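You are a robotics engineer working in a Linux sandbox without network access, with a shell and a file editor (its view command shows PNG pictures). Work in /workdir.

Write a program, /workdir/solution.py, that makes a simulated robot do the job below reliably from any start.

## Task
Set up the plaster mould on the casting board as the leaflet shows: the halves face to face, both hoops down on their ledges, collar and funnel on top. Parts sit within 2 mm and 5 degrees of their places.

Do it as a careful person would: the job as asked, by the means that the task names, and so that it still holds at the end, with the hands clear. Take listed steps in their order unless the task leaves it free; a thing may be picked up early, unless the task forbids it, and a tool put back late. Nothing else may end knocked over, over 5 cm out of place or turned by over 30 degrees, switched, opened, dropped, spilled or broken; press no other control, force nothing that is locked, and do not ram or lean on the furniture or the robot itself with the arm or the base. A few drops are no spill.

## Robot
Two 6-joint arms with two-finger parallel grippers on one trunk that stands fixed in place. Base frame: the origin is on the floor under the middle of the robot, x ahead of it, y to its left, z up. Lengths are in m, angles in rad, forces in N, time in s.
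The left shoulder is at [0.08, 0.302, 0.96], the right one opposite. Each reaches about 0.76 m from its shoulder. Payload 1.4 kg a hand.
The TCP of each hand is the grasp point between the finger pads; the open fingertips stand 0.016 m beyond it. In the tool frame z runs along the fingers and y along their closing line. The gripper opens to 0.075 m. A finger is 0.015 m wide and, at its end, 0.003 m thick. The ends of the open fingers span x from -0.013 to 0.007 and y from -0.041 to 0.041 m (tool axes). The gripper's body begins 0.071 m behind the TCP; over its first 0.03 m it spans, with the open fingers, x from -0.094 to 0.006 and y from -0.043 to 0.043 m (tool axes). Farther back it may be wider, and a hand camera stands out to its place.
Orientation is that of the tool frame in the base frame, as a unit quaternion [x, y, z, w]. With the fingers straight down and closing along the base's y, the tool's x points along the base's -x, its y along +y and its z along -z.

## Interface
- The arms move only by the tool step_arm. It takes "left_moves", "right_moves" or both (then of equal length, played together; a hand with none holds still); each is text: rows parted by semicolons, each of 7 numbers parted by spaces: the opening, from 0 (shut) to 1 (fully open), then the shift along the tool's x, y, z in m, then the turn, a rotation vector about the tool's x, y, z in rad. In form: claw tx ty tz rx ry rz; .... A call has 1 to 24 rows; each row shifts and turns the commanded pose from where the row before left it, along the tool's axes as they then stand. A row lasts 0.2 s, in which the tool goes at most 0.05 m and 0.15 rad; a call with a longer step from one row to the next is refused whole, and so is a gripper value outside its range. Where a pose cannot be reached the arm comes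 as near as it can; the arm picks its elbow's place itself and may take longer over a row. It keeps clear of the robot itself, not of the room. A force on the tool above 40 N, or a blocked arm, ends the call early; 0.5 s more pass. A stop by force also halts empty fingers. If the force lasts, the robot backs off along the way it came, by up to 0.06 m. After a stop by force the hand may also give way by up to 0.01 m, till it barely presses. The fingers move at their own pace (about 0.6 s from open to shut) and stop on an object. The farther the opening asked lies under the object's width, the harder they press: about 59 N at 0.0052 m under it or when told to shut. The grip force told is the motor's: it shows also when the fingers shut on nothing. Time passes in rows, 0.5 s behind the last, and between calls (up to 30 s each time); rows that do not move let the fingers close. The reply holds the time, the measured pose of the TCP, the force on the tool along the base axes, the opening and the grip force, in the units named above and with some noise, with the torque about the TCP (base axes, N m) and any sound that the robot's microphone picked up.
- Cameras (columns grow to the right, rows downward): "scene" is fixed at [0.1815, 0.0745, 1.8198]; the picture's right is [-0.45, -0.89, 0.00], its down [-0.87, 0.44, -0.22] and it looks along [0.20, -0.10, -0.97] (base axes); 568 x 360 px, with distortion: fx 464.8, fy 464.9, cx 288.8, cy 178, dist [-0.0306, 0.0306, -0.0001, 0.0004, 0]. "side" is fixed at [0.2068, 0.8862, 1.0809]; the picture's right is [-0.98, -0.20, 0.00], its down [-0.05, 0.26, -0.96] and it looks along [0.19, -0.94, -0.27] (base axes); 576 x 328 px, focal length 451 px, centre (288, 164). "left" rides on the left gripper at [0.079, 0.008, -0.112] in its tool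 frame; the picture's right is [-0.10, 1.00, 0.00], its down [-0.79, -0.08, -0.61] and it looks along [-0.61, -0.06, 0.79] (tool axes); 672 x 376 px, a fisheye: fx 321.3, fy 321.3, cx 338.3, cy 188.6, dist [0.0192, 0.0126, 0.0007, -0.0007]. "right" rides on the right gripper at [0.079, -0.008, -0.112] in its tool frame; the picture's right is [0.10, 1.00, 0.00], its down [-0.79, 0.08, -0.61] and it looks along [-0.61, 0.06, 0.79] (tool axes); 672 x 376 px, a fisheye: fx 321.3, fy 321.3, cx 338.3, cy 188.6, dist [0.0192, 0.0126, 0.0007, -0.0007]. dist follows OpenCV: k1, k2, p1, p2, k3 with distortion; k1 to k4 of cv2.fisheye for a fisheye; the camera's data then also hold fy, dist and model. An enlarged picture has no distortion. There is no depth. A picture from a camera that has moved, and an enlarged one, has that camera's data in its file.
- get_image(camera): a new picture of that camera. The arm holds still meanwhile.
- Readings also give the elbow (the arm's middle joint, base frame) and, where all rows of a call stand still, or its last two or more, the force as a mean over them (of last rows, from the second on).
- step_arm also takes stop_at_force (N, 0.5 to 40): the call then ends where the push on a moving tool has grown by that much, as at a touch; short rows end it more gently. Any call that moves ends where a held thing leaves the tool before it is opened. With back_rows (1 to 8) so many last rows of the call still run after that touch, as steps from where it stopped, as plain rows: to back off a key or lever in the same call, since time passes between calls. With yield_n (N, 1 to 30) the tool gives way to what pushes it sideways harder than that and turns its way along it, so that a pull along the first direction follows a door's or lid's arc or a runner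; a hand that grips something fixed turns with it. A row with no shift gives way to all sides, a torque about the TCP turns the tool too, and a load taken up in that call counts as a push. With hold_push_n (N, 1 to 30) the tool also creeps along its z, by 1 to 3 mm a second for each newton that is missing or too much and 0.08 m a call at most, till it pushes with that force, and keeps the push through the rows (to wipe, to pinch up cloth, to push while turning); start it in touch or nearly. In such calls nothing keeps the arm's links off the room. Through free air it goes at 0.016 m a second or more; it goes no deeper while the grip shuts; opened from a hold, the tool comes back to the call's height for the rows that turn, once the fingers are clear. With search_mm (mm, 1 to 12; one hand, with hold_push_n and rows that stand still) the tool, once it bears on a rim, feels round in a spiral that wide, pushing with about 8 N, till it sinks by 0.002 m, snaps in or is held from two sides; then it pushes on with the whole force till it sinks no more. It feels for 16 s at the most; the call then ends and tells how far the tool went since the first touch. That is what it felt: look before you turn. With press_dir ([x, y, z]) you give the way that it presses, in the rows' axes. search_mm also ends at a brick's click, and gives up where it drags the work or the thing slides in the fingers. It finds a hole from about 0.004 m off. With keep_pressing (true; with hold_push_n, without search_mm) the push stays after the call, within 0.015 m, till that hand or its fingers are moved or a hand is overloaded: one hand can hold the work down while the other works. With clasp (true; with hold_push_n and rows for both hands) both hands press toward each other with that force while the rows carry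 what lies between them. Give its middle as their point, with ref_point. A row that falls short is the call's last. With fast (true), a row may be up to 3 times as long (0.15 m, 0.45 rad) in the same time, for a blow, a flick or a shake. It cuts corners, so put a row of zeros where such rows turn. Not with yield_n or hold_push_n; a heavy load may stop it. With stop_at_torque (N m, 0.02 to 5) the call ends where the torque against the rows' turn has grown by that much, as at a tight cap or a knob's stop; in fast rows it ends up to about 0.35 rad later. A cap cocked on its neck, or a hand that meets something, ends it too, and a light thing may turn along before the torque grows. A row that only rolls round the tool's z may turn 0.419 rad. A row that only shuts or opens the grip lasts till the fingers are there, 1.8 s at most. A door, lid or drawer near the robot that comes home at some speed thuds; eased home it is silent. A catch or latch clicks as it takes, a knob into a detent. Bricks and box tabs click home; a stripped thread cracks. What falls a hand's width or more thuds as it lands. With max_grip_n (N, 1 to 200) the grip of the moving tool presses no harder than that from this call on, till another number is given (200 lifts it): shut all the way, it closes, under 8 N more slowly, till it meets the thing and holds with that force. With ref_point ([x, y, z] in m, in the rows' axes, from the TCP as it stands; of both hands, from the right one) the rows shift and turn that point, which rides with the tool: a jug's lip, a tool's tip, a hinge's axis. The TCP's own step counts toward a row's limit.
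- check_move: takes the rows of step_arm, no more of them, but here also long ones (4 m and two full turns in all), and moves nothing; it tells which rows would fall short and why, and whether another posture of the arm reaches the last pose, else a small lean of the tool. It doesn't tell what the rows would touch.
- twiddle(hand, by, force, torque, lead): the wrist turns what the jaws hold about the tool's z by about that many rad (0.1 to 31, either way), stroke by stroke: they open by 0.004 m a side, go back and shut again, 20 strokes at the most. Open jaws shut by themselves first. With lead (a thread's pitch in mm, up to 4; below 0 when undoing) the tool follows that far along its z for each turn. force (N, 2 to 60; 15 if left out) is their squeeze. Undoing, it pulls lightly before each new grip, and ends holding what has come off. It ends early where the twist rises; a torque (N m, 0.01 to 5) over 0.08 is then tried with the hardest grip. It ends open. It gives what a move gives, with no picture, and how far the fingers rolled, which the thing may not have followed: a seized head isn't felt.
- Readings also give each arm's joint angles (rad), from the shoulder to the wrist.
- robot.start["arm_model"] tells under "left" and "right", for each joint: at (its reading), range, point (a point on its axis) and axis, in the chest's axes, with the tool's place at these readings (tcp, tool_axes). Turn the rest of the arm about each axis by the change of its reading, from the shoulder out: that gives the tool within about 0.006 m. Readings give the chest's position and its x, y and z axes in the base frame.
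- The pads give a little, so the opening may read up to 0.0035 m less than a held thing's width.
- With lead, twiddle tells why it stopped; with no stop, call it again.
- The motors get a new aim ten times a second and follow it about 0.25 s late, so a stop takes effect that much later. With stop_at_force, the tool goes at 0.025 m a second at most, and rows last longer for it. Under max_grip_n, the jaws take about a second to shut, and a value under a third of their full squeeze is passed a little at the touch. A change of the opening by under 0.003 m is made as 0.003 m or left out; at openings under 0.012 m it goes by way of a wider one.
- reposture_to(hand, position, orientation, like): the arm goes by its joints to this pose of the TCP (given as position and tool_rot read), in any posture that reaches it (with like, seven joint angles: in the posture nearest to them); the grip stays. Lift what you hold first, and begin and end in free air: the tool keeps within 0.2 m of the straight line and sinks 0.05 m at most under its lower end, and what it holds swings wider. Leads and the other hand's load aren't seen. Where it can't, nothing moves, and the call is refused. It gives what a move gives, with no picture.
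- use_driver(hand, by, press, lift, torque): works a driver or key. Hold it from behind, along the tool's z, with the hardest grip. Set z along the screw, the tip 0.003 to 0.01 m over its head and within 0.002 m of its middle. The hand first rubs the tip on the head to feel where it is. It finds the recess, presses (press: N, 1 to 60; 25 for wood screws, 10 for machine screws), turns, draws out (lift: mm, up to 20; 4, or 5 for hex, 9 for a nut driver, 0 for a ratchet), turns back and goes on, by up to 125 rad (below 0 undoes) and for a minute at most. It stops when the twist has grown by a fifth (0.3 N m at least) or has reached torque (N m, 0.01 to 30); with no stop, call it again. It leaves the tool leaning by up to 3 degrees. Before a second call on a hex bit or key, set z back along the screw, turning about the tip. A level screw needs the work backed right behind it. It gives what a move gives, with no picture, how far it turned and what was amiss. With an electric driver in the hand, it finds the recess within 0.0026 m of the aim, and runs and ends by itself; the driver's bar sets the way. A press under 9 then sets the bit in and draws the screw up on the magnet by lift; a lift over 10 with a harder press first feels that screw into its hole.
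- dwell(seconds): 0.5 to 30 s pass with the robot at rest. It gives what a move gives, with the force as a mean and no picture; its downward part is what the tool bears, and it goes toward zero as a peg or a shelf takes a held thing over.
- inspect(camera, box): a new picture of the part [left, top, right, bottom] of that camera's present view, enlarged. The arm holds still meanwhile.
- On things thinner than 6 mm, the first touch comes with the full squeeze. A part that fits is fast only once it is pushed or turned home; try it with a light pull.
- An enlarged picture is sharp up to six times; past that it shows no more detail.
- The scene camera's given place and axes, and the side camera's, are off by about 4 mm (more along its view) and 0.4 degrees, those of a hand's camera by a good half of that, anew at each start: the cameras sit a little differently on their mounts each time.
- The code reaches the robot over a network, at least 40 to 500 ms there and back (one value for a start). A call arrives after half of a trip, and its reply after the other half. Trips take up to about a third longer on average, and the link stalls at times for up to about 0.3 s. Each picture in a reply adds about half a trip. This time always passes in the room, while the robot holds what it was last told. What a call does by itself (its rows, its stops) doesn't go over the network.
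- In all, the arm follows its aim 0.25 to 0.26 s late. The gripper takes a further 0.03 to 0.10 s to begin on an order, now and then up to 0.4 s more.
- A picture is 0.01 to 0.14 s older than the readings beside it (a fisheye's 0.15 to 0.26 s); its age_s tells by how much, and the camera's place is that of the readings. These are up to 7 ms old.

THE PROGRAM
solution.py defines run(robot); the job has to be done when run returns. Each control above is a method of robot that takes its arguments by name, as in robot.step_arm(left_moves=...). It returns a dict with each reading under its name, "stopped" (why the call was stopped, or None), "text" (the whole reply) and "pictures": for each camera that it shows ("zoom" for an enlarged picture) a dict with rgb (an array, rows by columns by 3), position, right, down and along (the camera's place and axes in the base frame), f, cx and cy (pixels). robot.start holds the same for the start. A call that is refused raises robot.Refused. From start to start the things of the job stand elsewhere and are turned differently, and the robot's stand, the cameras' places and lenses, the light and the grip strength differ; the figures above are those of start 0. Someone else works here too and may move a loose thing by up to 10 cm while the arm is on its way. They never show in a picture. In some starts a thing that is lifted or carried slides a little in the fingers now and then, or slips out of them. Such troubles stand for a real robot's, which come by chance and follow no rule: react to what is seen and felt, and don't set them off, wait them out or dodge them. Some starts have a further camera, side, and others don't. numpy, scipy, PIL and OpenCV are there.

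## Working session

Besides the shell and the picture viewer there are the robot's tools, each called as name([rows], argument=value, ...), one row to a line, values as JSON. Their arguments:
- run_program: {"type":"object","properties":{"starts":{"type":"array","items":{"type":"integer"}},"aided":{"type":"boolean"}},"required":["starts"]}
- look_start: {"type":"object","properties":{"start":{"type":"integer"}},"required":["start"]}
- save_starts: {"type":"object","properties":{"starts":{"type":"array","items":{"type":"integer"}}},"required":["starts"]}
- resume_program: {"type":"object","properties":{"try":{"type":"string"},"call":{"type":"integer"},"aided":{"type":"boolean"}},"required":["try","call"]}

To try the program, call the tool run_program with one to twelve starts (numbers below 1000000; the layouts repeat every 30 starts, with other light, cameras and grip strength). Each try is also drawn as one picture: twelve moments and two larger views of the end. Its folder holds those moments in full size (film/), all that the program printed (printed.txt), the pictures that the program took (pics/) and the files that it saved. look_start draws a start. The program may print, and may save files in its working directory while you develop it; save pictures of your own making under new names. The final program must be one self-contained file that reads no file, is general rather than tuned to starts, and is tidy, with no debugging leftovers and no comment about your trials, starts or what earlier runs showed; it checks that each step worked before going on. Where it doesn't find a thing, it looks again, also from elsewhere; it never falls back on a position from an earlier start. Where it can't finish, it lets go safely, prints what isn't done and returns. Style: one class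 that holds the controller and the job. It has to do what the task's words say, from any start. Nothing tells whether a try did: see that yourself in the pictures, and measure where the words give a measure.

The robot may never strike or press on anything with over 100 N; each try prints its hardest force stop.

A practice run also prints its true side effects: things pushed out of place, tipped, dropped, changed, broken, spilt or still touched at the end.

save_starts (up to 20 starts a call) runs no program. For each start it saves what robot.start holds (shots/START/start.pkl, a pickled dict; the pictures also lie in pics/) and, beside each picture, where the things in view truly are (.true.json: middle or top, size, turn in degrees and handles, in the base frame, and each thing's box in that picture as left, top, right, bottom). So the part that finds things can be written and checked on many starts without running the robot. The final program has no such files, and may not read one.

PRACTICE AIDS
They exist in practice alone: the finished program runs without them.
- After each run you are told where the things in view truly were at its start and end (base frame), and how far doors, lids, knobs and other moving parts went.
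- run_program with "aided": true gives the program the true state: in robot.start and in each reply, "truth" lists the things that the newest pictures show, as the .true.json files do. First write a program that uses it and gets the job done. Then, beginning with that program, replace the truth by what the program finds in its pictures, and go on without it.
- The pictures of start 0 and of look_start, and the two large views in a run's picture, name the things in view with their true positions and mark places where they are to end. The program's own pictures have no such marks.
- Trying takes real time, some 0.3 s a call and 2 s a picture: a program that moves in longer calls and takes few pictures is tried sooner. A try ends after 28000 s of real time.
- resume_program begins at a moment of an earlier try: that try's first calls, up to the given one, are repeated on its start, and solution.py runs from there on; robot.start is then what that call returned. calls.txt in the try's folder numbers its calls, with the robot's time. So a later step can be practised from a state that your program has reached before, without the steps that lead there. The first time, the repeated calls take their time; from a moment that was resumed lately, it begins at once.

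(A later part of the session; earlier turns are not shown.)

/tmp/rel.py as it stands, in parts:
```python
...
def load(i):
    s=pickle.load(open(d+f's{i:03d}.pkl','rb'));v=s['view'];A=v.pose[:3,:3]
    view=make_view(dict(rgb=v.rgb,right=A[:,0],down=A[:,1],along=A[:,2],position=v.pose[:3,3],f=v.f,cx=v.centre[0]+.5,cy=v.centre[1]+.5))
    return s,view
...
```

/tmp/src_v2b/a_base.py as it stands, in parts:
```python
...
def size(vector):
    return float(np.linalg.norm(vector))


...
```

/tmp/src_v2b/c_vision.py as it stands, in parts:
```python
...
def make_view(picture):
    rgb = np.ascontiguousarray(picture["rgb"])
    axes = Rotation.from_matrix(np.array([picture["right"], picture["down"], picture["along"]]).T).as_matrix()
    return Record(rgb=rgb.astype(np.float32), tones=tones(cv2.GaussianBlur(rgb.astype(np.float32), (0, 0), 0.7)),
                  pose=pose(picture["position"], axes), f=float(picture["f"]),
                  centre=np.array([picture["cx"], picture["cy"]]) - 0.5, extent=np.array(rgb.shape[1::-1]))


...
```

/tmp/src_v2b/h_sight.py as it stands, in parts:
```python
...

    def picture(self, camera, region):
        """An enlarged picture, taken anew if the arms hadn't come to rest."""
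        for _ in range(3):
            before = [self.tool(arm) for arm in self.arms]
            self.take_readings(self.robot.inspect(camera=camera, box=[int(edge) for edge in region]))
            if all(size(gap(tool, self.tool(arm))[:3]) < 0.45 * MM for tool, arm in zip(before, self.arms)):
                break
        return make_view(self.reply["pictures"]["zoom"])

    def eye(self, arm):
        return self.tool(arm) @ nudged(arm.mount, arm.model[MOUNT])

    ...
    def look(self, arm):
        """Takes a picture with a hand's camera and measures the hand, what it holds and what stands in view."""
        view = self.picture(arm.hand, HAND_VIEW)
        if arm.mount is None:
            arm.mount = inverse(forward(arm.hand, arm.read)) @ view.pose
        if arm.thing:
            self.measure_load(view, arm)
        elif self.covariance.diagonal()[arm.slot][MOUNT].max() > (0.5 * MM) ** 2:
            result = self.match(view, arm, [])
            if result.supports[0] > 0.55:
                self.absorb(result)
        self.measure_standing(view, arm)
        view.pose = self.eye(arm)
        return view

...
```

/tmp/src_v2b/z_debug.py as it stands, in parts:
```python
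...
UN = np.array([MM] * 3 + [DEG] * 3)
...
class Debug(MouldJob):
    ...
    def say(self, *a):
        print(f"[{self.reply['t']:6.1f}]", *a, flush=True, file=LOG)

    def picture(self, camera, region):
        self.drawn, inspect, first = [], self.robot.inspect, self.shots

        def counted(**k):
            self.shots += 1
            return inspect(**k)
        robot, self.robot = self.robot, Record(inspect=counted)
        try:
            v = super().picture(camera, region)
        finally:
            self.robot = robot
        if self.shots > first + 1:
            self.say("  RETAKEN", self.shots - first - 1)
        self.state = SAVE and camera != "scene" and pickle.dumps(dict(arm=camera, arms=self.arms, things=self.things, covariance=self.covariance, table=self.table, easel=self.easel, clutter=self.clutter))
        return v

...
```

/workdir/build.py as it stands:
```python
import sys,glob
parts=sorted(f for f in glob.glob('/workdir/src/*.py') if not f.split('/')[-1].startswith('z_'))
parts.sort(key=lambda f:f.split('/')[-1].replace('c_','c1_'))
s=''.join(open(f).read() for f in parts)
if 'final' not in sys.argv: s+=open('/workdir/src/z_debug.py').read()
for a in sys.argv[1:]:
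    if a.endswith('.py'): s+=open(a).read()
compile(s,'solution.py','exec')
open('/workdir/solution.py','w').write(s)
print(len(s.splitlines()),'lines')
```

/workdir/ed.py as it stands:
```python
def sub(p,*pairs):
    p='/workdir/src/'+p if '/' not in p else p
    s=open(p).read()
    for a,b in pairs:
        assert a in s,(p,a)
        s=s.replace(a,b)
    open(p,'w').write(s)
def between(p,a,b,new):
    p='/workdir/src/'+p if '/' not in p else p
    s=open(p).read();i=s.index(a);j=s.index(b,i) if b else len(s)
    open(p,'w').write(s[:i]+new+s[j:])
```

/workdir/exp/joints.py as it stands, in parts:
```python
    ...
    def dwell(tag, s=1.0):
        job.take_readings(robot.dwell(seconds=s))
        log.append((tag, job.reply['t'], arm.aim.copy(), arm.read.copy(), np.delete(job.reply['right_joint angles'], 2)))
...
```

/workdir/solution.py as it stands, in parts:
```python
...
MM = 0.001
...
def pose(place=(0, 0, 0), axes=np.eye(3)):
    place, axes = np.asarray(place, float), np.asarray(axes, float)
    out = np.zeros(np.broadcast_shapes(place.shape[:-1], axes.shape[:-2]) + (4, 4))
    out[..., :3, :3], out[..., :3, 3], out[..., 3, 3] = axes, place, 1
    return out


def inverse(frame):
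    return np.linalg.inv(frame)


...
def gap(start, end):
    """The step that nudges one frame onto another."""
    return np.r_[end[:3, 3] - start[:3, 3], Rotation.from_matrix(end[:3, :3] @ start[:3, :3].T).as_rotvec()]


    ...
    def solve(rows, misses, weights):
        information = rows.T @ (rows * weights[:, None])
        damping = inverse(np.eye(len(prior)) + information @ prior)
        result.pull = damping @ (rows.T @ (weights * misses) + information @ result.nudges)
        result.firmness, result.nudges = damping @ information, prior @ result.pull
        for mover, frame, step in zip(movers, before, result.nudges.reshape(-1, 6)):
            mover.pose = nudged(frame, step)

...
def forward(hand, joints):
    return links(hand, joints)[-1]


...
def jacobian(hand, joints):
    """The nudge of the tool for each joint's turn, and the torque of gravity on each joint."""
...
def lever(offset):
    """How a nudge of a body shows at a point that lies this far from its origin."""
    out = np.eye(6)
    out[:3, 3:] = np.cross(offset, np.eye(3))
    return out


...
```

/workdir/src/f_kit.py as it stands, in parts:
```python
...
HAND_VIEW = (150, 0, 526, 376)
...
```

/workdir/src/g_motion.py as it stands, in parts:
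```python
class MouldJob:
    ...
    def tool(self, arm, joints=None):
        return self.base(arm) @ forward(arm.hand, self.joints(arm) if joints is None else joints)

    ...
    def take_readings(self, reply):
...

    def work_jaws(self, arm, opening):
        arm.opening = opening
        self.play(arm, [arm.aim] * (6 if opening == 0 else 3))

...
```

run_program(starts=[46,48,49,50,51,52])

```text
start 46: the program crashed; ended at 22 s after 11 calls; force stops 0; side effects: none; picture: runs/019_start46/film.png
truly, at the start (base frame, m): casting board middle [0.467, 0.018, 0.763], turned 177.0 degrees; plaster mould foot middle [0.348, 0.187, 0.763], turned 44.0 degrees; plaster mould half middle [0.369, -0.268, 0.793], turned -104.0 degrees; plaster mould half middle [0.571, -0.25, 0.793], turned -156.0 degrees; blue mould hoop middle [0.483, 0.205, 0.757], turned -87.0 degrees; red mould hoop middle [0.595, 0.179, 0.757], turned 4.0 degrees; plaster mould collar middle [0.46, -0.249, 0.76], turned -109.0 degrees; yellow funnel middle [0.435, -0.111, 0.781], turned -66.0 degrees; funnel holder middle [0.435, -0.111, 0.76], turned -66.0 degrees
truly, at the end (base frame, m): casting board middle [0.467, 0.018, 0.763], turned 177.0 degrees; plaster mould foot middle [0.348, 0.187, 0.763], turned 44.0 degrees; plaster mould half middle [0.369, -0.268, 0.793], turned -104.0 degrees; plaster mould half middle [0.571, -0.25, 0.793], turned -156.0 degrees; blue mould hoop middle [0.483, 0.205, 0.757], turned -87.0 degrees; red mould hoop middle [0.595, 0.179, 0.757], turned 4.0 degrees; plaster mould collar middle [0.46, -0.249, 0.76], turned -109.0 degrees; yellow funnel middle [0.435, -0.111, 0.781], turned -66.0 degrees
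Traceback (most recent call last):
  File "solution.py", line 1832, in run
    job.run()
    ~~~~~~~^^
  File "solution.py", line 1664, in run
    if not self.attempt(self.advance):
           ~~~~~~~~~~~~^^^^^^^^^^^^^^
  File "solution.py", line 1823, in attempt
    ok = super().attempt(spy, *arguments)
  File "solution.py", line 1653, in attempt
    step(*arguments)
    ~~~~^^^^^^^^^^^^
  File "solution.py", line 1819, in spy
    step(*a)
    ~~~~^^^^
  File "solution.py", line 1630, in advance
    self.survey()
    ~~~~~~~~~~~^^
  File "solution.py", line 1778, in survey
    self.say("SURVEY", self.shots, "easel", self.easel and (self.easel.pose[:2, 3].round(3), round(heading(self.easel.pose) / DEG)), "clutter", [c.shape.middle[:2].round(2).tolist() for c in self.clutter])
    ~~~~~~~~^^^^^^^^^^^^^^^^^^^^^^^^^^^^^^^^^^^^^^^^^^^^^^^^^^^^^^^^^^^^^^^^^^^^^^^^^^^^^^^^^^^^^^^^^^^^^^^^^^^^^^^^^^^^^^^^^^^^^^^^^^^^^^^^^^^^^^^^^^^^^^^^^^^^^^^^^^^^^^^^^^^^^^^^^^^^^^^^^^^^^^^^^^^^^^^^^
  File "solution.py", line 1691, in say
    print(f"[{self.reply['t']:6.1f}]", *a, flush=True, file=LOG)
              ~~~~~~~~~~^^^^^
KeyError: 't'

Traceback (most recent call last):
  File "solution.py", line 1836, in run
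    job.say(arm.hand, "offsets", arm.model[OFFSETS] / DEG, "base", arm.model[BASE] / UN, "mount", arm.model[MOUNT] / UN, "drag", arm.drag)
    ~~~~~~~^^^^^^^^^^^^^^^^^^^^^^^^^^^^^^^^^^^^^^^^^^^^^^^^^^^^^^^^^^^^^^^^^^^^^^^^^^^^^^^^^^^^^^^^^^^^^^^^^^^^^^^^^^^^^^^^^^^^^^^^^^^^^^^
  File "solution.py", line 1691, in say
    print(f"[{self.reply['t']:6.1f}]", *a, flush=True, file=LOG)
              ~~~~~~~~~~^^^^^
KeyError: 't'

start 48: the program crashed; ended at 18 s after 9 calls; force stops 0; side effects: none; picture: runs/019_start48/film.png
truly, at the start (base frame, m): casting board middle [0.606, 0.14, 0.763], turned -70.0 degrees; plaster mould foot middle [0.517, 0.457, 0.763], turned -73.0 degrees; plaster mould half middle [0.468, 0.094, 0.793], turned -179.0 degrees; plaster mould half middle [0.566, -0.004, 0.793], turned -19.0 degrees; blue mould hoop middle [0.583, 0.331, 0.757], turned -93.0 degrees; red mould hoop middle [0.425, 0.239, 0.757], turned 99.0 degrees; plaster mould collar middle [0.476, -0.127, 0.76], turned 131.0 degrees; yellow funnel middle [0.418, 0.001, 0.781], turned -64.0 degrees; funnel holder middle [0.418, 0.001, 0.76], turned -64.0 degrees
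truly, at the end (base frame, m): casting board middle [0.606, 0.14, 0.763], turned -70.0 degrees; plaster mould foot middle [0.517, 0.457, 0.763], turned -73.0 degrees; plaster mould half middle [0.468, 0.094, 0.793], turned -179.0 degrees; plaster mould half middle [0.566, -0.004, 0.793], turned -19.0 degrees; blue mould hoop middle [0.583, 0.331, 0.757], turned -93.0 degrees; red mould hoop middle [0.425, 0.239, 0.757], turned 99.0 degrees; plaster mould collar middle [0.476, -0.127, 0.76], turned 131.0 degrees; yellow funnel middle [0.418, 0.001, 0.781], turned -64.0 degrees
Traceback (most recent call last):
  File "solution.py", line 1832, in run
    job.run()
    ~~~~~~~^^
  File "solution.py", line 1664, in run
    if not self.attempt(self.advance):
           ~~~~~~~~~~~~^^^^^^^^^^^^^^
  File "solution.py", line 1823, in attempt
    ok = super().attempt(spy, *arguments)
  File "solution.py", line 1653, in attempt
    step(*arguments)
    ~~~~^^^^^^^^^^^^
  File "solution.py", line 1819, in spy
    step(*a)
    ~~~~^^^^
  File "solution.py", line 1630, in advance
    self.survey()
    ~~~~~~~~~~~^^
  File "solution.py", line 1778, in survey
    self.say("SURVEY", self.shots, "easel", self.easel and (self.easel.pose[:2, 3].round(3), round(heading(self.easel.pose) / DEG)), "clutter", [c.shape.middle[:2].round(2).tolist() for c in self.clutter])
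    ~~~~~~~~^^^^^^^^^^^^^^^^^^^^^^^^^^^^^^^^^^^^^^^^^^^^^^^^^^^^^^^^^^^^^^^^^^^^^^^^^^^^^^^^^^^^^^^^^^^^^^^^^^^^^^^^^^^^^^^^^^^^^^^^^^^^^^^^^^^^^^^^^^^^^^^^^^^^^^^^^^^^^^^^^^^^^^^^^^^^^^^^^^^^^^^^^^^^^^^^^
  File "solution.py", line 1691, in say
    print(f"[{self.reply['t']:6.1f}]", *a, flush=True, file=LOG)
              ~~~~~~~~~~^^^^^
KeyError: 't'

Traceback (most recent call last):
  File "solution.py", line 1836, in run
    job.say(arm.hand, "offsets", arm.model[OFFSETS] / DEG, "base", arm.model[BASE] / UN, "mount", arm.model[MOUNT] / UN, "drag", arm.drag)
    ~~~~~~~^^^^^^^^^^^^^^^^^^^^^^^^^^^^^^^^^^^^^^^^^^^^^^^^^^^^^^^^^^^^^^^^^^^^^^^^^^^^^^^^^^^^^^^^^^^^^^^^^^^^^^^^^^^^^^^^^^^^^^^^^^^^^^^
  File "solution.py", line 1691, in say
    print(f"[{self.reply['t']:6.1f}]", *a, flush=True, file=LOG)
              ~~~~~~~~~~^^^^^
KeyError: 't'

start 49: the program crashed; ended at 23 s after 11 calls; force stops 0; side effects: none; picture: runs/019_start49/film.png
truly, at the start (base frame, m): casting board middle [0.383, 0.034, 0.763], turned -180.0 degrees; plaster mould foot middle [0.302, 0.183, 0.763], turned 150.0 degrees; plaster mould half middle [0.642, -0.262, 0.793], turned 55.0 degrees; plaster mould half middle [0.553, -0.179, 0.793], turned -167.0 degrees; blue mould hoop middle [0.445, 0.233, 0.757], turned 168.0 degrees; red mould hoop middle [0.571, 0.175, 0.757], turned 61.0 degrees; plaster mould collar middle [0.429, -0.212, 0.76], turned -104.0 degrees; yellow funnel middle [0.322, -0.133, 0.781], turned -106.0 degrees; funnel holder middle [0.322, -0.133, 0.76], turned -106.0 degrees
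truly, at the end (base frame, m): casting board middle [0.383, 0.034, 0.763], turned -180.0 degrees; plaster mould foot middle [0.302, 0.183, 0.763], turned 150.0 degrees; plaster mould half middle [0.642, -0.262, 0.793], turned 55.0 degrees; plaster mould half middle [0.553, -0.179, 0.793], turned -167.0 degrees; blue mould hoop middle [0.445, 0.233, 0.757], turned 168.0 degrees; red mould hoop middle [0.571, 0.175, 0.757], turned 61.0 degrees; plaster mould collar middle [0.429, -0.212, 0.76], turned -104.0 degrees; yellow funnel middle [0.322, -0.133, 0.781], turned -106.0 degrees
Traceback (most recent call last):
  File "solution.py", line 1832, in run
    job.run()
    ~~~~~~~^^
  File "solution.py", line 1664, in run
    if not self.attempt(self.advance):
           ~~~~~~~~~~~~^^^^^^^^^^^^^^
  File "solution.py", line 1823, in attempt
    ok = super().attempt(spy, *arguments)
  File "solution.py", line 1653, in attempt
    step(*arguments)
    ~~~~^^^^^^^^^^^^
  File "solution.py", line 1819, in spy
    step(*a)
    ~~~~^^^^
  File "solution.py", line 1630, in advance
    self.survey()
    ~~~~~~~~~~~^^
  File "solution.py", line 1778, in survey
    self.say("SURVEY", self.shots, "easel", self.easel and (self.easel.pose[:2, 3].round(3), round(heading(self.easel.pose) / DEG)), "clutter", [c.shape.middle[:2].round(2).tolist() for c in self.clutter])
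    ~~~~~~~~^^^^^^^^^^^^^^^^^^^^^^^^^^^^^^^^^^^^^^^^^^^^^^^^^^^^^^^^^^^^^^^^^^^^^^^^^^^^^^^^^^^^^^^^^^^^^^^^^^^^^^^^^^^^^^^^^^^^^^^^^^^^^^^^^^^^^^^^^^^^^^^^^^^^^^^^^^^^^^^^^^^^^^^^^^^^^^^^^^^^^^^^^^^^^^^^^
  File "solution.py", line 1691, in say
    print(f"[{self.reply['t']:6.1f}]", *a, flush=True, file=LOG)
              ~~~~~~~~~~^^^^^
KeyError: 't'

Traceback (most recent call last):
  File "solution.py", line 1836, in run
    job.say(arm.hand, "offsets", arm.model[OFFSETS] / DEG, "base", arm.model[BASE] / UN, "mount", arm.model[MOUNT] / UN, "drag", arm.drag)
    ~~~~~~~^^^^^^^^^^^^^^^^^^^^^^^^^^^^^^^^^^^^^^^^^^^^^^^^^^^^^^^^^^^^^^^^^^^^^^^^^^^^^^^^^^^^^^^^^^^^^^^^^^^^^^^^^^^^^^^^^^^^^^^^^^^^^^^
  File "solution.py", line 1691, in say
    print(f"[{self.reply['t']:6.1f}]", *a, flush=True, file=LOG)
              ~~~~~~~~~~^^^^^
KeyError: 't'

start 50: the program crashed; ended at 14 s after 8 calls; force stops 0; side effects: none; picture: runs/019_start50/film.png
truly, at the start (base frame, m): casting board middle [0.467, 0.125, 0.763], turned -93.0 degrees; plaster mould foot middle [0.324, 0.368, 0.763], turned 89.0 degrees; plaster mould half middle [0.404, -0.13, 0.793], turned -88.0 degrees; plaster mould half middle [0.435, -0.01, 0.793], turned -139.0 degrees; blue mould hoop middle [0.553, 0.311, 0.757], turned 45.0 degrees; red mould hoop middle [0.338, 0.187, 0.757], turned -118.0 degrees; plaster mould collar middle [0.559, -0.03, 0.76], turned -153.0 degrees; yellow funnel middle [0.299, -0.013, 0.781], turned -101.0 degrees; funnel holder middle [0.299, -0.013, 0.76], turned -101.0 degrees; plaster mould leaflet middle [0.74, 0.09, 0.883], turned -87.0 degrees
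truly, at the end (base frame, m): casting board middle [0.467, 0.125, 0.763], turned -93.0 degrees; plaster mould foot middle [0.324, 0.368, 0.763], turned 89.0 degrees; plaster mould half middle [0.404, -0.13, 0.793], turned -88.0 degrees; plaster mould half middle [0.435, -0.01, 0.793], turned -139.0 degrees; blue mould hoop middle [0.553, 0.311, 0.757], turned 45.0 degrees; red mould hoop middle [0.338, 0.187, 0.757], turned -118.0 degrees; plaster mould collar middle [0.559, -0.03, 0.76], turned -153.0 degrees; yellow funnel middle [0.299, -0.013, 0.781], turned -101.0 degrees
Traceback (most recent call last):
  File "solution.py", line 1832, in run
    job.run()
    ~~~~~~~^^
  File "solution.py", line 1664, in run
    if not self.attempt(self.advance):
           ~~~~~~~~~~~~^^^^^^^^^^^^^^
  File "solution.py", line 1823, in attempt
    ok = super().attempt(spy, *arguments)
  File "solution.py", line 1653, in attempt
    step(*arguments)
    ~~~~^^^^^^^^^^^^
  File "solution.py", line 1819, in spy
    step(*a)
    ~~~~^^^^
  File "solution.py", line 1630, in advance
    self.survey()
    ~~~~~~~~~~~^^
  File "solution.py", line 1778, in survey
    self.say("SURVEY", self.shots, "easel", self.easel and (self.easel.pose[:2, 3].round(3), round(heading(self.easel.pose) / DEG)), "clutter", [c.shape.middle[:2].round(2).tolist() for c in self.clutter])
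    ~~~~~~~~^^^^^^^^^^^^^^^^^^^^^^^^^^^^^^^^^^^^^^^^^^^^^^^^^^^^^^^^^^^^^^^^^^^^^^^^^^^^^^^^^^^^^^^^^^^^^^^^^^^^^^^^^^^^^^^^^^^^^^^^^^^^^^^^^^^^^^^^^^^^^^^^^^^^^^^^^^^^^^^^^^^^^^^^^^^^^^^^^^^^^^^^^^^^^^^^^
  File "solution.py", line 1691, in say
    print(f"[{self.reply['t']:6.1f}]", *a, flush=True, file=LOG)
              ~~~~~~~~~~^^^^^
KeyError: 't'

Traceback (most recent call last):
  File "solution.py", line 1836, in run
    job.say(arm.hand, "offsets", arm.model[OFFSETS] / DEG, "base", arm.model[BASE] / UN, "mount", arm.model[MOUNT] / UN, "drag", arm.drag)
    ~~~~~~~^^^^^^^^^^^^^^^^^^^^^^^^^^^^^^^^^^^^^^^^^^^^^^^^^^^^^^^^^^^^^^^^^^^^^^^^^^^^^^^^^^^^^^^^^^^^^^^^^^^^^^^^^^^^^^^^^^^^^^^^^^^^^^^
  File "solution.py", line 1691, in say
    print(f"[{self.reply['t']:6.1f}]", *a, flush=True, file=LOG)
              ~~~~~~~~~~^^^^^
KeyError: 't'

start 51: the program crashed; ended at 16 s after 9 calls; force stops 0; side effects: none; picture: runs/019_start51/film.png
truly, at the start (base frame, m): casting board middle [0.494, 0.065, 0.763], turned -80.0 degrees; plaster mould foot middle [0.339, 0.32, 0.763], turned 70.0 degrees; plaster mould half middle [0.533, -0.172, 0.793], turned -38.0 degrees; plaster mould half middle [0.353, 0.056, 0.793], turned -125.0 degrees; blue mould hoop middle [0.494, 0.366, 0.757], turned 99.0 degrees; red mould hoop middle [0.528, 0.246, 0.757], turned -81.0 degrees; plaster mould collar middle [0.447, -0.083, 0.76], turned 78.0 degrees; yellow funnel middle [0.357, -0.088, 0.781], turned -110.0 degrees; funnel holder middle [0.357, -0.088, 0.76], turned -110.0 degrees
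truly, at the end (base frame, m): casting board middle [0.494, 0.065, 0.763], turned -80.0 degrees; plaster mould foot middle [0.339, 0.32, 0.763], turned 70.0 degrees; plaster mould half middle [0.533, -0.172, 0.793], turned -38.0 degrees; plaster mould half middle [0.353, 0.056, 0.793], turned -125.0 degrees; blue mould hoop middle [0.494, 0.366, 0.757], turned 99.0 degrees; red mould hoop middle [0.528, 0.246, 0.757], turned -81.0 degrees; plaster mould collar middle [0.447, -0.083, 0.76], turned 78.0 degrees; yellow funnel middle [0.357, -0.088, 0.781], turned -110.0 degrees
Traceback (most recent call last):
  File "solution.py", line 1832, in run
    job.run()
    ~~~~~~~^^
  File "solution.py", line 1664, in run
    if not self.attempt(self.advance):
           ~~~~~~~~~~~~^^^^^^^^^^^^^^
  File "solution.py", line 1823, in attempt
    ok = super().attempt(spy, *arguments)
  File "solution.py", line 1653, in attempt
    step(*arguments)
    ~~~~^^^^^^^^^^^^
  File "solution.py", line 1819, in spy
    step(*a)
    ~~~~^^^^
  File "solution.py", line 1630, in advance
    self.survey()
    ~~~~~~~~~~~^^
  File "solution.py", line 1778, in survey
    self.say("SURVEY", self.shots, "easel", self.easel and (self.easel.pose[:2, 3].round(3), round(heading(self.easel.pose) / DEG)), "clutter", [c.shape.middle[:2].round(2).tolist() for c in self.clutter])
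    ~~~~~~~~^^^^^^^^^^^^^^^^^^^^^^^^^^^^^^^^^^^^^^^^^^^^^^^^^^^^^^^^^^^^^^^^^^^^^^^^^^^^^^^^^^^^^^^^^^^^^^^^^^^^^^^^^^^^^^^^^^^^^^^^^^^^^^^^^^^^^^^^^^^^^^^^^^^^^^^^^^^^^^^^^^^^^^^^^^^^^^^^^^^^^^^^^^^^^^^^^
  File "solution.py", line 1691, in say
    print(f"[{self.reply['t']:6.1f}]", *a, flush=True, file=LOG)
              ~~~~~~~~~~^^^^^
KeyError: 't'

Traceback (most recent call last):
  File "solution.py", line 1836, in run
    job.say(arm.hand, "offsets", arm.model[OFFSETS] / DEG, "base", arm.model[BASE] / UN, "mount", arm.model[MOUNT] / UN, "drag", arm.drag)
    ~~~~~~~^^^^^^^^^^^^^^^^^^^^^^^^^^^^^^^^^^^^^^^^^^^^^^^^^^^^^^^^^^^^^^^^^^^^^^^^^^^^^^^^^^^^^^^^^^^^^^^^^^^^^^^^^^^^^^^^^^^^^^^^^^^^^^^
  File "solution.py", line 1691, in say
    print(f"[{self.reply['t']:6.1f}]", *a, flush=True, file=LOG)
              ~~~~~~~~~~^^^^^
KeyError: 't'

start 52: the program crashed; ended at 18 s after 10 calls; force stops 0; side effects: none; picture: runs/019_start52/film.png
truly, at the start (base frame, m): casting board middle [0.651, 0.073, 0.763], turned 5.0 degrees; plaster mould foot middle [0.475, 0.128, 0.763], turned -176.0 degrees; plaster mould half middle [0.464, 0.041, 0.793], turned -155.0 degrees; plaster mould half middle [0.623, -0.109, 0.793], turned -64.0 degrees; blue mould hoop middle [0.494, 0.296, 0.757], turned 156.0 degrees; red mould hoop middle [0.691, 0.268, 0.757], turned -142.0 degrees; plaster mould collar middle [0.524, -0.161, 0.76], turned 21.0 degrees; yellow funnel middle [0.484, -0.063, 0.781], turned -75.0 degrees; funnel holder middle [0.484, -0.063, 0.76], turned -75.0 degrees
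truly, at the end (base frame, m): casting board middle [0.651, 0.073, 0.763], turned 5.0 degrees; plaster mould foot middle [0.475, 0.128, 0.763], turned -176.0 degrees; plaster mould half middle [0.464, 0.041, 0.793], turned -155.0 degrees; plaster mould half middle [0.623, -0.109, 0.793], turned -64.0 degrees; blue mould hoop middle [0.494, 0.296, 0.757], turned 156.0 degrees; red mould hoop middle [0.691, 0.268, 0.757], turned -142.0 degrees; plaster mould collar middle [0.524, -0.161, 0.76], turned 21.0 degrees; yellow funnel middle [0.484, -0.063, 0.781], turned -75.0 degrees
Traceback (most recent call last):
  File "solution.py", line 1832, in run
    job.run()
    ~~~~~~~^^
  File "solution.py", line 1664, in run
    if not self.attempt(self.advance):
           ~~~~~~~~~~~~^^^^^^^^^^^^^^
  File "solution.py", line 1823, in attempt
    ok = super().attempt(spy, *arguments)
  File "solution.py", line 1653, in attempt
    step(*arguments)
    ~~~~^^^^^^^^^^^^
  File "solution.py", line 1819, in spy
    step(*a)
    ~~~~^^^^
  File "solution.py", line 1630, in advance
    self.survey()
    ~~~~~~~~~~~^^
  File "solution.py", line 1778, in survey
    self.say("SURVEY", self.shots, "easel", self.easel and (self.easel.pose[:2, 3].round(3), round(heading(self.easel.pose) / DEG)), "clutter", [c.shape.middle[:2].round(2).tolist() for c in self.clutter])
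    ~~~~~~~~^^^^^^^^^^^^^^^^^^^^^^^^^^^^^^^^^^^^^^^^^^^^^^^^^^^^^^^^^^^^^^^^^^^^^^^^^^^^^^^^^^^^^^^^^^^^^^^^^^^^^^^^^^^^^^^^^^^^^^^^^^^^^^^^^^^^^^^^^^^^^^^^^^^^^^^^^^^^^^^^^^^^^^^^^^^^^^^^^^^^^^^^^^^^^^^^^
  File "solution.py", line 1691, in say
    print(f"[{self.reply['t']:6.1f}]", *a, flush=True, file=LOG)
              ~~~~~~~~~~^^^^^
KeyError: 't'

Traceback (most recent call last):
  File "solution.py", line 1836, in run
    job.say(arm.hand, "offsets", arm.model[OFFSETS] / DEG, "base", arm.model[BASE] / UN, "mount", arm.model[MOUNT] / UN, "drag", arm.drag)
    ~~~~~~~^^^^^^^^^^^^^^^^^^^^^^^^^^^^^^^^^^^^^^^^^^^^^^^^^^^^^^^^^^^^^^^^^^^^^^^^^^^^^^^^^^^^^^^^^^^^^^^^^^^^^^^^^^^^^^^^^^^^^^^^^^^^^^^
  File "solution.py", line 1691, in say
    print(f"[{self.reply['t']:6.1f}]", *a, flush=True, file=LOG)
              ~~~~~~~~~~^^^^^
KeyError: 't'
```

```bash
cd /workdir && cat replay.py && ls runs/016_start48/pics | head -5 && cat > /tmp/t1.py <<'EOF'
import sys,glob,json,zlib,pickle
sys.path.insert(0,'/workdir')
from solution import *
for run in (42,46,48,50,52):
    d=f'/workdir/runs/016_start{run}'
    js=sorted(glob.glob(d+'/pics/*zoom*.json'))
    st=pickle.load(open(f'/workdir/shots/{run%30}/start.pkl','rb'))
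    out={'left':[], 'right':[]}
    for f in sorted(glob.glob(d+'/s*.pkz')):
        n=int(f[-7:-4]); s=pickle.loads(zlib.decompress(open(f,'rb').read()))
        if n-1>=len(js): break
        j=json.load(open(js[n-1])); a=[a for a in s['arms'] if a.hand==s['arm']][0]
        out[a.hand].append((inverse(forward(a.hand,a.read))@np.r_[j['position'],1])[:3])
    for h,v in out.items():
        if v:
            v=np.array(v);e=np.linalg.norm(v-np.median(v,0),axis=1)/MM
            print(run,h,len(v),np.median(v,0)/MM,'p50/p90',np.percentile(e,[50,90]).round(2),'top',np.sort(e)[-5:].round(2))
EOF
python3 build.py final; python3 /tmp/t1.py
```

```text
import sys,pickle,json,glob,time,re,zlib
from solution import *
np.set_printoptions(suppress=True,linewidth=200,precision=2)
UN=np.array([MM]*3+[DEG]*3)
START=pickle.load(open('/workdir/shots/0/start.pkl','rb'))
def pic(f):
    j=json.load(open(f));j['rgb']=cv2.imread(f[:-4]+'png')[:,:,::-1];return j
class Replay(MouldJob):
    def __init__(self,run,n):
        super().__init__(Record(start=START))
        d='/workdir/runs/'+run
        s=pickle.loads(zlib.decompress(open(f'{d}/s{n:03d}.pkz','rb').read()))
        fresh=self.things
        self.arms,self.things,self.covariance,self.table,self.easel,self.clutter=(s[k] for k in ('arms','things','covariance','table','easel','clutter'))
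        for t,f in zip(self.things,fresh):
            t.shape=SHAPES[t.kind]
            for k,v in vars(f).items(): vars(t).setdefault(k,v)
        self.board,self.holder=self.things[:2];self.arm=[a for a in self.arms if a.hand==s['arm']][0]
        self.view=make_view(pic(sorted(glob.glob(d+'/pics/*_zoom.json'))[n-1]));self.drawn=[];self.surveyed=True
    def picture(self,camera,region): return self.view
    def absorb(self,r):
        self.drawn.append(r.edges);super().absorb(r)
    def predicted(self,name):
        v=self.view;v.pose=self.eye(self.arm)
        b=[Record(shape=t.shape,pose=t.pose) for t in self.things if t.pose is not None];n=len(b)
        e=expected_edges(v,b+[Record(shape=hand_shape(self.arm.width,False),pose=self.tool(self.arm))]+self.scenery(),range(n))
        e.found=np.ones(len(e.pixels),bool);self.dump(name,[e])
    def dump(self,name,edges=None):
        im=np.ascontiguousarray(self.view.rgb[:,:,::-1].astype(np.uint8))
        for e in edges or self.drawn:
            for u,ok,o in zip(e.pixels,e.found,e.outline):
                cv2.circle(im,tuple(np.round(u*8).astype(int)),11,((0,200,0) if o else (255,120,0)) if ok else ((0,0,255) if o else (255,0,255)),-1,cv2.LINE_AA,3)
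        cv2.imwrite(name,im)
    def report(self,t0,h0):
        a=self.arm
        return ' '.join(['tool',str(gap(t0,self.tool(a))/UN)]+[f"{t.kind}{'*'*bool(t.arm)}:{t.count}/{t.support:.2f}" for t in self.things if t.pose is not None and t.count>=15]+(['slid',str(gap(h0,a.thing.in_hand)/UN)] if a.thing else []))
    def again(self):
        a=self.arm;t0,h0=self.tool(a),a.thing and a.thing.in_hand
        self.look(a);return self.report(t0,h0)
if __name__=='__main__':
    for n in sys.argv[2:]:
        j=Replay(sys.argv[1],int(n))
        if j.arm.mount is not None: j.predicted(f'/tmp/p{n}.png')
        print(n,j.again());j.dump(f'/tmp/f{n}.png')
000_left.json
000_left.png
000_right.json
000_right.png
000_scene.json
1675 lines
42 left 62 [  79.46115447    8.83529784 -112.02250688] p50/p90 [0.36 1.54] top [1.77 1.79 1.85 1.92 1.94]
42 right 7 [  79.9524212    -8.57345798 -111.15193432] p50/p90 [0.37 1.28] top [0.25 0.37 0.89 1.21 1.39]
46 left 24 [  78.34423293    7.94124337 -111.76297528] p50/p90 [0.52 1.31] top [1.05 1.22 1.36 1.44 1.68]
46 right 22 [  80.20461064   -8.70569512 -111.17310259] p50/p90 [0.63 1.28] top [0.99 1.15 1.3  1.37 1.59]
48 left 101 [  79.93199365    7.0629919  -112.51311443] p50/p90 [0.6  1.46] top [1.76 1.83 1.92 1.92 2.15]
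50 left 75 [  80.17719206    8.04482382 -112.12663928] p50/p90 [0.6  1.48] top [1.6  1.63 1.64 1.82 1.96]
50 right 42 [  78.86459023   -8.05882574 -111.24948528] p50/p90 [0.36 0.56] top [0.56 0.56 0.57 0.61 0.64]
52 left 37 [  79.66394781    8.48399719 -112.15231891] p50/p90 [0.47 1.  ] top [0.96 1.05 1.16 1.49 1.73]
```

```bash
cd /workdir && sed -n 8,14p runs/016_start42/calls.txt | cut -c1-200; cat $(ls runs/016_start42/pics/*zoom.json | sed -n 12p); echo; cat > /tmp/t1.py <<'EOF'
import sys,glob,json,zlib,pickle
sys.path.insert(0,'/workdir')
from solution import *
np.set_printoptions(suppress=True,linewidth=200,precision=2)
d=f'/workdir/runs/016_start42'
js=sorted(glob.glob(d+'/pics/*zoom*.json'))
rows=[]
for f in sorted(glob.glob(d+'/s*.pkz')):
    n=int(f[-7:-4]); s=pickle.loads(zlib.decompress(open(f,'rb').read()))
    j=json.load(open(js[n-1])); a=[a for a in s['arms'] if a.hand==s['arm']][0]
    if a.hand!='left': continue
    P=pose(j['position'],np.array([j['right'],j['down'],j['along']]).T)
    rows.append((n,a.read,inverse(forward(a.hand,a.read))@P,forward(a.hand,a.read),a.slack,a.thing and a.thing.kind))
M=rows[0][2].copy();M[:3,3]=np.median([r[2][:3,3] for r in rows],0)
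for n,q,m,T,sl,k in rows[:40]:
    g=gap(T@M,T@m); dq=np.linalg.solve(lever((T@M)[:3,3]-T[:3,3])@jacobian('left',q)[0],g)
    print(n,q,g[:3]/MM,g[3:]*1e3,dq*1e3,sl.round(0),k)
EOF
python3 /tmp/t1.py
```

```text
8 15.4 s inspect
9 16.5 s inspect
10 17.0 s inspect
11 21.5 s step_arm
12 24.7 s step_arm
13 24.8 s inspect
14 26.6 s step_arm
{"position": [0.4416, 0.3788, 0.8644], "right": [0.9877, -0.1554, 0.0133], "down": [-0.1098, -0.6325, 0.7666], "along": [-0.1108, -0.7588, -0.6419], "f": 449.7, "cx": 336.5, "cy": 337.2, "age_s": 0.169}
9 [ 0.07  0.43  1.75  0.94  1.36 -1.58] [ 0.2   0.44 -0.08] [ 0. -0.  0.] [-1.24  0.8  -0.82  0.29 -0.02 -1.27] [ 1.  1.  1. -1. -1. -1.] None
10 [ 0.09  0.5   1.81  0.84  1.36 -1.55] [-0.26  0.8  -0.14] [-0.21  0.47  1.37] [-2.13 -0.1   0.67  0.04 -0.25 -0.79] [ 1.  1.  1. -1. -1.  1.] None
11 [ 0.09  0.56  1.86  0.73  1.36 -1.55] [-0.1   0.87  0.11] [ 0.15 -0.29  0.79] [-2.27 -0.53  0.43  0.14  0.18 -1.51] [ 1.  1.  1. -1. -1.  1.] None
12 [ 0.08  0.61  1.87  0.66  1.35 -1.55] [-0.22  0.6  -0.03] [ 1.29 -0.26  0.46] [-1.27 -0.28  1.35 -1.05  1.31 -0.83] [ 0.  1.  1. -1. -1. -1.] None
13 [ 0.08  0.54  1.84  0.76  1.35 -1.55] [-0.21  0.66 -0.03] [0.05 0.37 1.12] [-1.73 -0.19  0.44  0.25  0.02 -0.62] [ 0. -1. -1.  1. -0. -1.] foot
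14 [ 0.44  0.89  1.14  0.95  1.42 -0.72] [0.07 0.   0.29] [ 0.96 -0.28  1.57] [-0.16  0.73 -2.15  1.39  1.2   1.25] [ 1.  1. -1.  1.  1.  1.] foot
15 [ 0.43  0.92  1.17  0.9   1.43 -0.71] [ 0.05  0.25 -0.16] [-0.49  0.34  1.05] [-0.77  0.31 -0.07 -0.19 -0.54  0.37] [-1.  1.  1. -1.  1.  1.] foot
16 [ 0.43  0.92  1.17  0.89  1.43 -0.71] [ 0.19  0.05 -0.45] [ 0.14 -0.01 -0.18] [-0.22  1.3  -0.51 -0.67  0.07 -0.42] [ 1. -0.  0. -1.  0.  1.] foot
17 [ 0.43  0.93  1.19  0.86  1.42 -0.71] [0.09 0.08 0.1 ] [-0.14 -0.78  1.27] [-0.39 -0.11 -0.34 -0.45  0.34  0.84] [ 1.  1.  1. -1. -0. -1.] foot
18 [ 0.43  0.89  1.12  0.97  1.42 -0.71] [-0.04  0.13  0.26] [-0.28 -0.32  1.14] [-0.41 -0.65 -0.02  0.16 -0.    0.75] [ 0. -1. -1.  1. -1. -1.] None
19 [ 0.8   0.93  0.95  0.67  1.31 -0.34] [-0.16  0.19 -0.11] [-0.26  0.59  0.8 ] [-0.25 -1.1   2.41 -1.3  -0.2   0.82] [ 1.  1. -1. -1. -1.  1.] None
20 [ 0.79  0.94  1.06  0.56  1.31 -0.33] [-0.03  0.09  0.14] [-0.71  1.19  0.73] [-0.46 -0.25 -0.23  0.55 -0.97  1.01] [-1.  1.  1. -1. -1.  1.] None
21 [ 0.8   0.96  1.1   0.49  1.31 -0.33] [0.24 0.09 0.19] [-0.6   0.32  0.17] [-0.62  0.1  -1.06  0.76 -0.79 -0.01] [ 1.  1.  1. -1. -1.  1.] None
22 [ 0.8   0.94  1.02  0.61  1.31 -0.33] [0.1  0.3  0.09] [ 0.16 -0.17  0.61] [-0.56 -0.7   0.95 -0.24  0.22 -0.08] [ 1. -1. -1.  1. -1.  1.] half
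23 [0.58 0.58 1.42 0.75 2.06 0.91] [ 1.3  -0.38 -0.32] [ 0.05 -1.87  0.39] [-0.65  4.1  -5.53 -0.45  0.89 -0.73] [-1. -1.  1.  1.  1.  1.] half
24 [0.59 0.61 1.49 0.63 2.08 0.9 ] [ 1.57 -0.62 -0.16] [-0.11 -1.86  0.82] [-0.62  5.07 -7.87  1.1   0.94 -0.2 ] [-0.  1.  1. -1. -0. -1.] half
25 [0.58 0.63 1.5  0.62 2.08 0.9 ] [ 1.28 -0.51 -0.09] [ 0.14 -2.21  0.64] [-0.34  3.68 -6.12  0.53  1.35 -0.27] [-1.  1.  1. -1. -0. -0.] half
26 [0.59 0.59 1.41 0.73 2.08 0.9 ] [ 1.51 -0.35 -0.13] [ 0.18 -1.95  0.1 ] [-0.9   4.56 -6.97  0.19  0.8  -1.41] [-1. -1. -1.  1.  1.  0.] None
34 [1.04 0.85 1.02 0.84 1.56 0.01] [ 0.07 -0.03  0.09] [-1.    0.52 -1.02] [-0.1  -0.31  0.04 -0.32 -1.33 -0.63] [ 1.  1. -1. -1.  1. -1.] None
35 [1.03 0.87 1.1  0.74 1.56 0.02] [ 0.06 -0.22 -0.21] [-0.55  0.27  1.08] [-0.18  1.01 -1.06 -0.29 -0.09  1.03] [-1.  1.  1. -1.  0.  1.] None
36 [1.03 0.89 1.15 0.67 1.55 0.02] [-0.06  0.06 -0.14] [-0.18 -0.62  0.62] [ 0.02 -0.62  1.61 -1.47  0.67  0.4 ] [-1.  1.  1. -1. -1.  1.] None
37 [1.03 0.88 1.08 0.78 1.55 0.02] [-0.11 -0.15 -0.05] [-0.78 -0.22  0.74] [ 0.16 -0.29  0.51 -1.03  0.16  0.91] [-1. -1. -1.  1. -0.  0.] half
38 [ 0.32  0.59  1.38  0.9   1.25 -0.78] [ 0.11  0.07 -0.09] [-0.73  0.6   0.65] [-0.52  0.77 -1.05  0.51 -0.81  0.39] [-1.  1. -1.  1. -1. -1.] half
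39 [ 0.33  0.63  1.43  0.8   1.25 -0.78] [-0.07  0.36 -0.13] [-1.29  0.57  0.84] [-1.15 -0.37  0.76 -0.31 -1.44  0.1 ] [ 1.  1.  1. -1. -1.  1.] half
40 [ 0.33  0.63  1.43  0.8   1.25 -0.78] [ 0.13  0.26 -0.1 ] [-0.55 -0.22 -0.5 ] [-0.69 -0.11  0.4  -0.33 -0.76 -1.07] [-0.  0.  1. -1. -0. -1.] half
41 [ 0.34  0.65  1.44  0.77  1.26 -0.77] [ 0.01 -0.01  0.14] [-0.02  0.38 -0.13] [-0.    0.11 -0.74  1.   -0.17 -0.09] [ 1.  1.  1. -1.  0.  1.] half
42 [ 0.34  0.62  1.33  0.91  1.26 -0.77] [-0.25 -0.14  0.07] [-0.29  0.69  1.19] [ 0.22 -0.24  0.08  0.23 -0.08  1.58] [ 0. -1. -1.  1.  0. -1.] None
43 [ 0.55  0.41  1.95  0.69  1.37 -1.15] [0.04 0.58 0.16] [-0.09 -0.01  0.63] [-1.56 -1.01  0.72  0.42 -0.15 -0.94] [ 1.  1.  1. -1.  1. -1.] None
44 [ 0.55  0.49  1.98  0.6   1.37 -1.14] [ 0.06  0.64 -0.05] [-0.38  0.39 -0.13] [-1.76 -0.77  1.21  0.07 -0.67 -1.89] [-1.  1.  1. -1.  1.  0.] None
45 [ 0.55  0.54  2.02  0.51  1.37 -1.14] [ 0.14  0.74 -0.02] [0.22 0.24 0.61] [-2.08 -0.29  0.68  0.23 -0.06 -1.5 ] [ 0.  1.  1. -1.  1.  1.] None
46 [ 0.55  0.45  1.99  0.62  1.37 -1.14] [0.13 0.53 0.06] [ 0.25 -0.08  0.02] [-1.46 -0.49  0.58  0.27  0.13 -1.48] [-0. -1. -1.  1.  0.  0.] blue
47 [ 0.43  0.87  0.84  1.27  1.42 -0.72] [ 0.42 -0.01 -0.92] [0.11 0.69 1.37] [-0.58  3.32 -2.2  -0.56 -0.06  0.82] [-1.  1. -1. -1.  1.  1.] blue
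48 [ 0.43  0.87  1.02  1.1   1.43 -0.71] [ 0.05  0.02 -0.04] [-0.24  0.    0.89] [-0.26  0.45 -0.76  0.12 -0.13  0.65] [ 1. -0.  1. -1.  0.  0.] blue
49 [ 0.43  0.89  1.12  0.98  1.43 -0.71] [ 0.13  0.2  -0.02] [-1.15 -1.11  1.75] [-0.86 -0.44  0.32 -1.51 -0.44  0.99] [-1.  1.  1. -1.  1.  1.] blue
50 [ 0.43  0.87  0.86  1.26  1.43 -0.71] [ 0.18 -0.08 -0.09] [ 0.14 -0.23  1.09] [-0.15  1.55 -2.38  0.55  0.37  0.91] [-0.  1. -1.  1.  0.  0.] None
51 [-0.03  0.83  1.26  0.85  1.8   0.87] [ 1.77 -0.36  0.41] [-0.07 -1.77  0.53] [  0.79   5.63 -12.24   5.15   0.14   1.35] [-1.  1.  1. -1.  1.  1.] None
52 [-0.03  0.88  1.3   0.76  1.8   0.87] [ 1.91  0.05 -0.06] [ 0.35 -2.37  0.03] [  0.08   6.04 -11.65   3.25   0.29   0.05] [-1.  1.  1. -1.  1.  0.] None
53 [-0.03  0.91  1.34  0.69  1.81  0.86] [ 1.76 -0.16 -0.17] [-0.01 -1.53  1.54] [  0.22   5.64 -10.4    3.66   0.3    1.78] [-0.  1.  1. -1.  1. -1.] None
54 [-0.03  0.86  1.3   0.78  1.81  0.86] [ 1.93 -0.18  0.08] [-0.26 -2.54  0.71] [  0.33   5.74 -11.42   3.41  -0.12   1.11] [-0. -1. -1.  1.  1. -0.] red
55 [ 0.4   0.75  1.03  1.12  1.35 -0.72] [0.08 0.16 0.21] [ 0.97 -0.61  0.8 ] [-0.27  0.23 -0.94  0.47  1.22  0.26] [ 1. -1.  1. -1. -1. -1.] red
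```

```bash
cd /workdir && cat > /tmp/e1.py <<'EOF'
import sys; sys.path.insert(0,'/workdir')
from ed import *
between('h_sight.py','    def picture(self','    def eye(self','''    def picture(self, camera, region):
        return make_view(self.robot.inspect(camera=camera, box=[int(edge) for edge in region])["pictures"]["zoom"])

''')
sub('h_sight.py',('''        view = self.picture(arm.hand, HAND_VIEW)
''','''        self.come_to_rest(arm)
        view = self.picture(arm.hand, HAND_VIEW)
'''))
sub('g_motion.py',('''    def work_jaws(self''','''    def come_to_rest(self, arm):
        for _ in range(4):
            before = self.tool(arm)
            self.take_readings(self.robot.dwell(seconds=0.5))
            if size(gap(before, self.tool(arm))[:3]) < 0.6 * MM:
                break

    def work_jaws(self'''))
between('z_debug.py','    def picture(self','        self.state =','''    def come_to_rest(self, arm):
        t, T = self.reply['t'], self.tool(arm)
        super().come_to_rest(arm)
        if size(gap(T, self.tool(arm))[:3]) > 0.5 * MM:
            self.say("  CREPT", gap(T, self.tool(arm)) / UN, "j3 %.2f" % arm.read[2])

    def picture(self, camera, region):
        self.drawn = []
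        self.shots += 1
        v = super().picture(camera, region)
''')
sub('/workdir/replay.py',("    def picture(self,camera,region): return self.view\n","    def picture(self,camera,region): return self.view\n    def come_to_rest(self,arm): pass\n"))
EOF
python3 /tmp/e1.py && python3 build.py
```

```text
1836 lines
```

run_program(starts=[46])

```text
start 46: the program ran to its end; ended at 749 s after 560 calls; force stops 0; side effects: none; picture: runs/020_start46/film.png
truly, at the start (base frame, m): casting board middle [0.467, 0.018, 0.763], turned 177.0 degrees; plaster mould foot middle [0.348, 0.187, 0.763], turned 44.0 degrees; plaster mould half middle [0.369, -0.268, 0.793], turned -104.0 degrees; plaster mould half middle [0.571, -0.25, 0.793], turned -156.0 degrees; blue mould hoop middle [0.483, 0.205, 0.757], turned -87.0 degrees; red mould hoop middle [0.595, 0.179, 0.757], turned 4.0 degrees; plaster mould collar middle [0.46, -0.249, 0.76], turned -109.0 degrees; yellow funnel middle [0.435, -0.111, 0.781], turned -66.0 degrees; funnel holder middle [0.435, -0.111, 0.76], turned -66.0 degrees
truly, at the end (base frame, m): casting board middle [0.467, 0.018, 0.763], turned 177.0 degrees; plaster mould foot middle [0.467, 0.019, 0.783], turned -3.0 degrees; plaster mould half middle [0.443, 0.02, 0.833], turned 177.0 degrees; plaster mould half middle [0.491, 0.017, 0.833], turned -3.0 degrees; blue mould hoop middle [0.467, 0.018, 0.815], turned -3.0 degrees; red mould hoop middle [0.467, 0.018, 0.849], turned -3.0 degrees; plaster mould collar middle [0.467, 0.019, 0.88], turned 177.0 degrees; yellow funnel middle [0.466, 0.019, 0.9], turned -47.0 degrees
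Trouble: the half caught on its way down.
Trouble: the half caught on its way down.
Trouble: the half caught on its way down.
Trouble: the half caught on its way down.
Trouble: the half caught on its way down.
The mould is set up.
```

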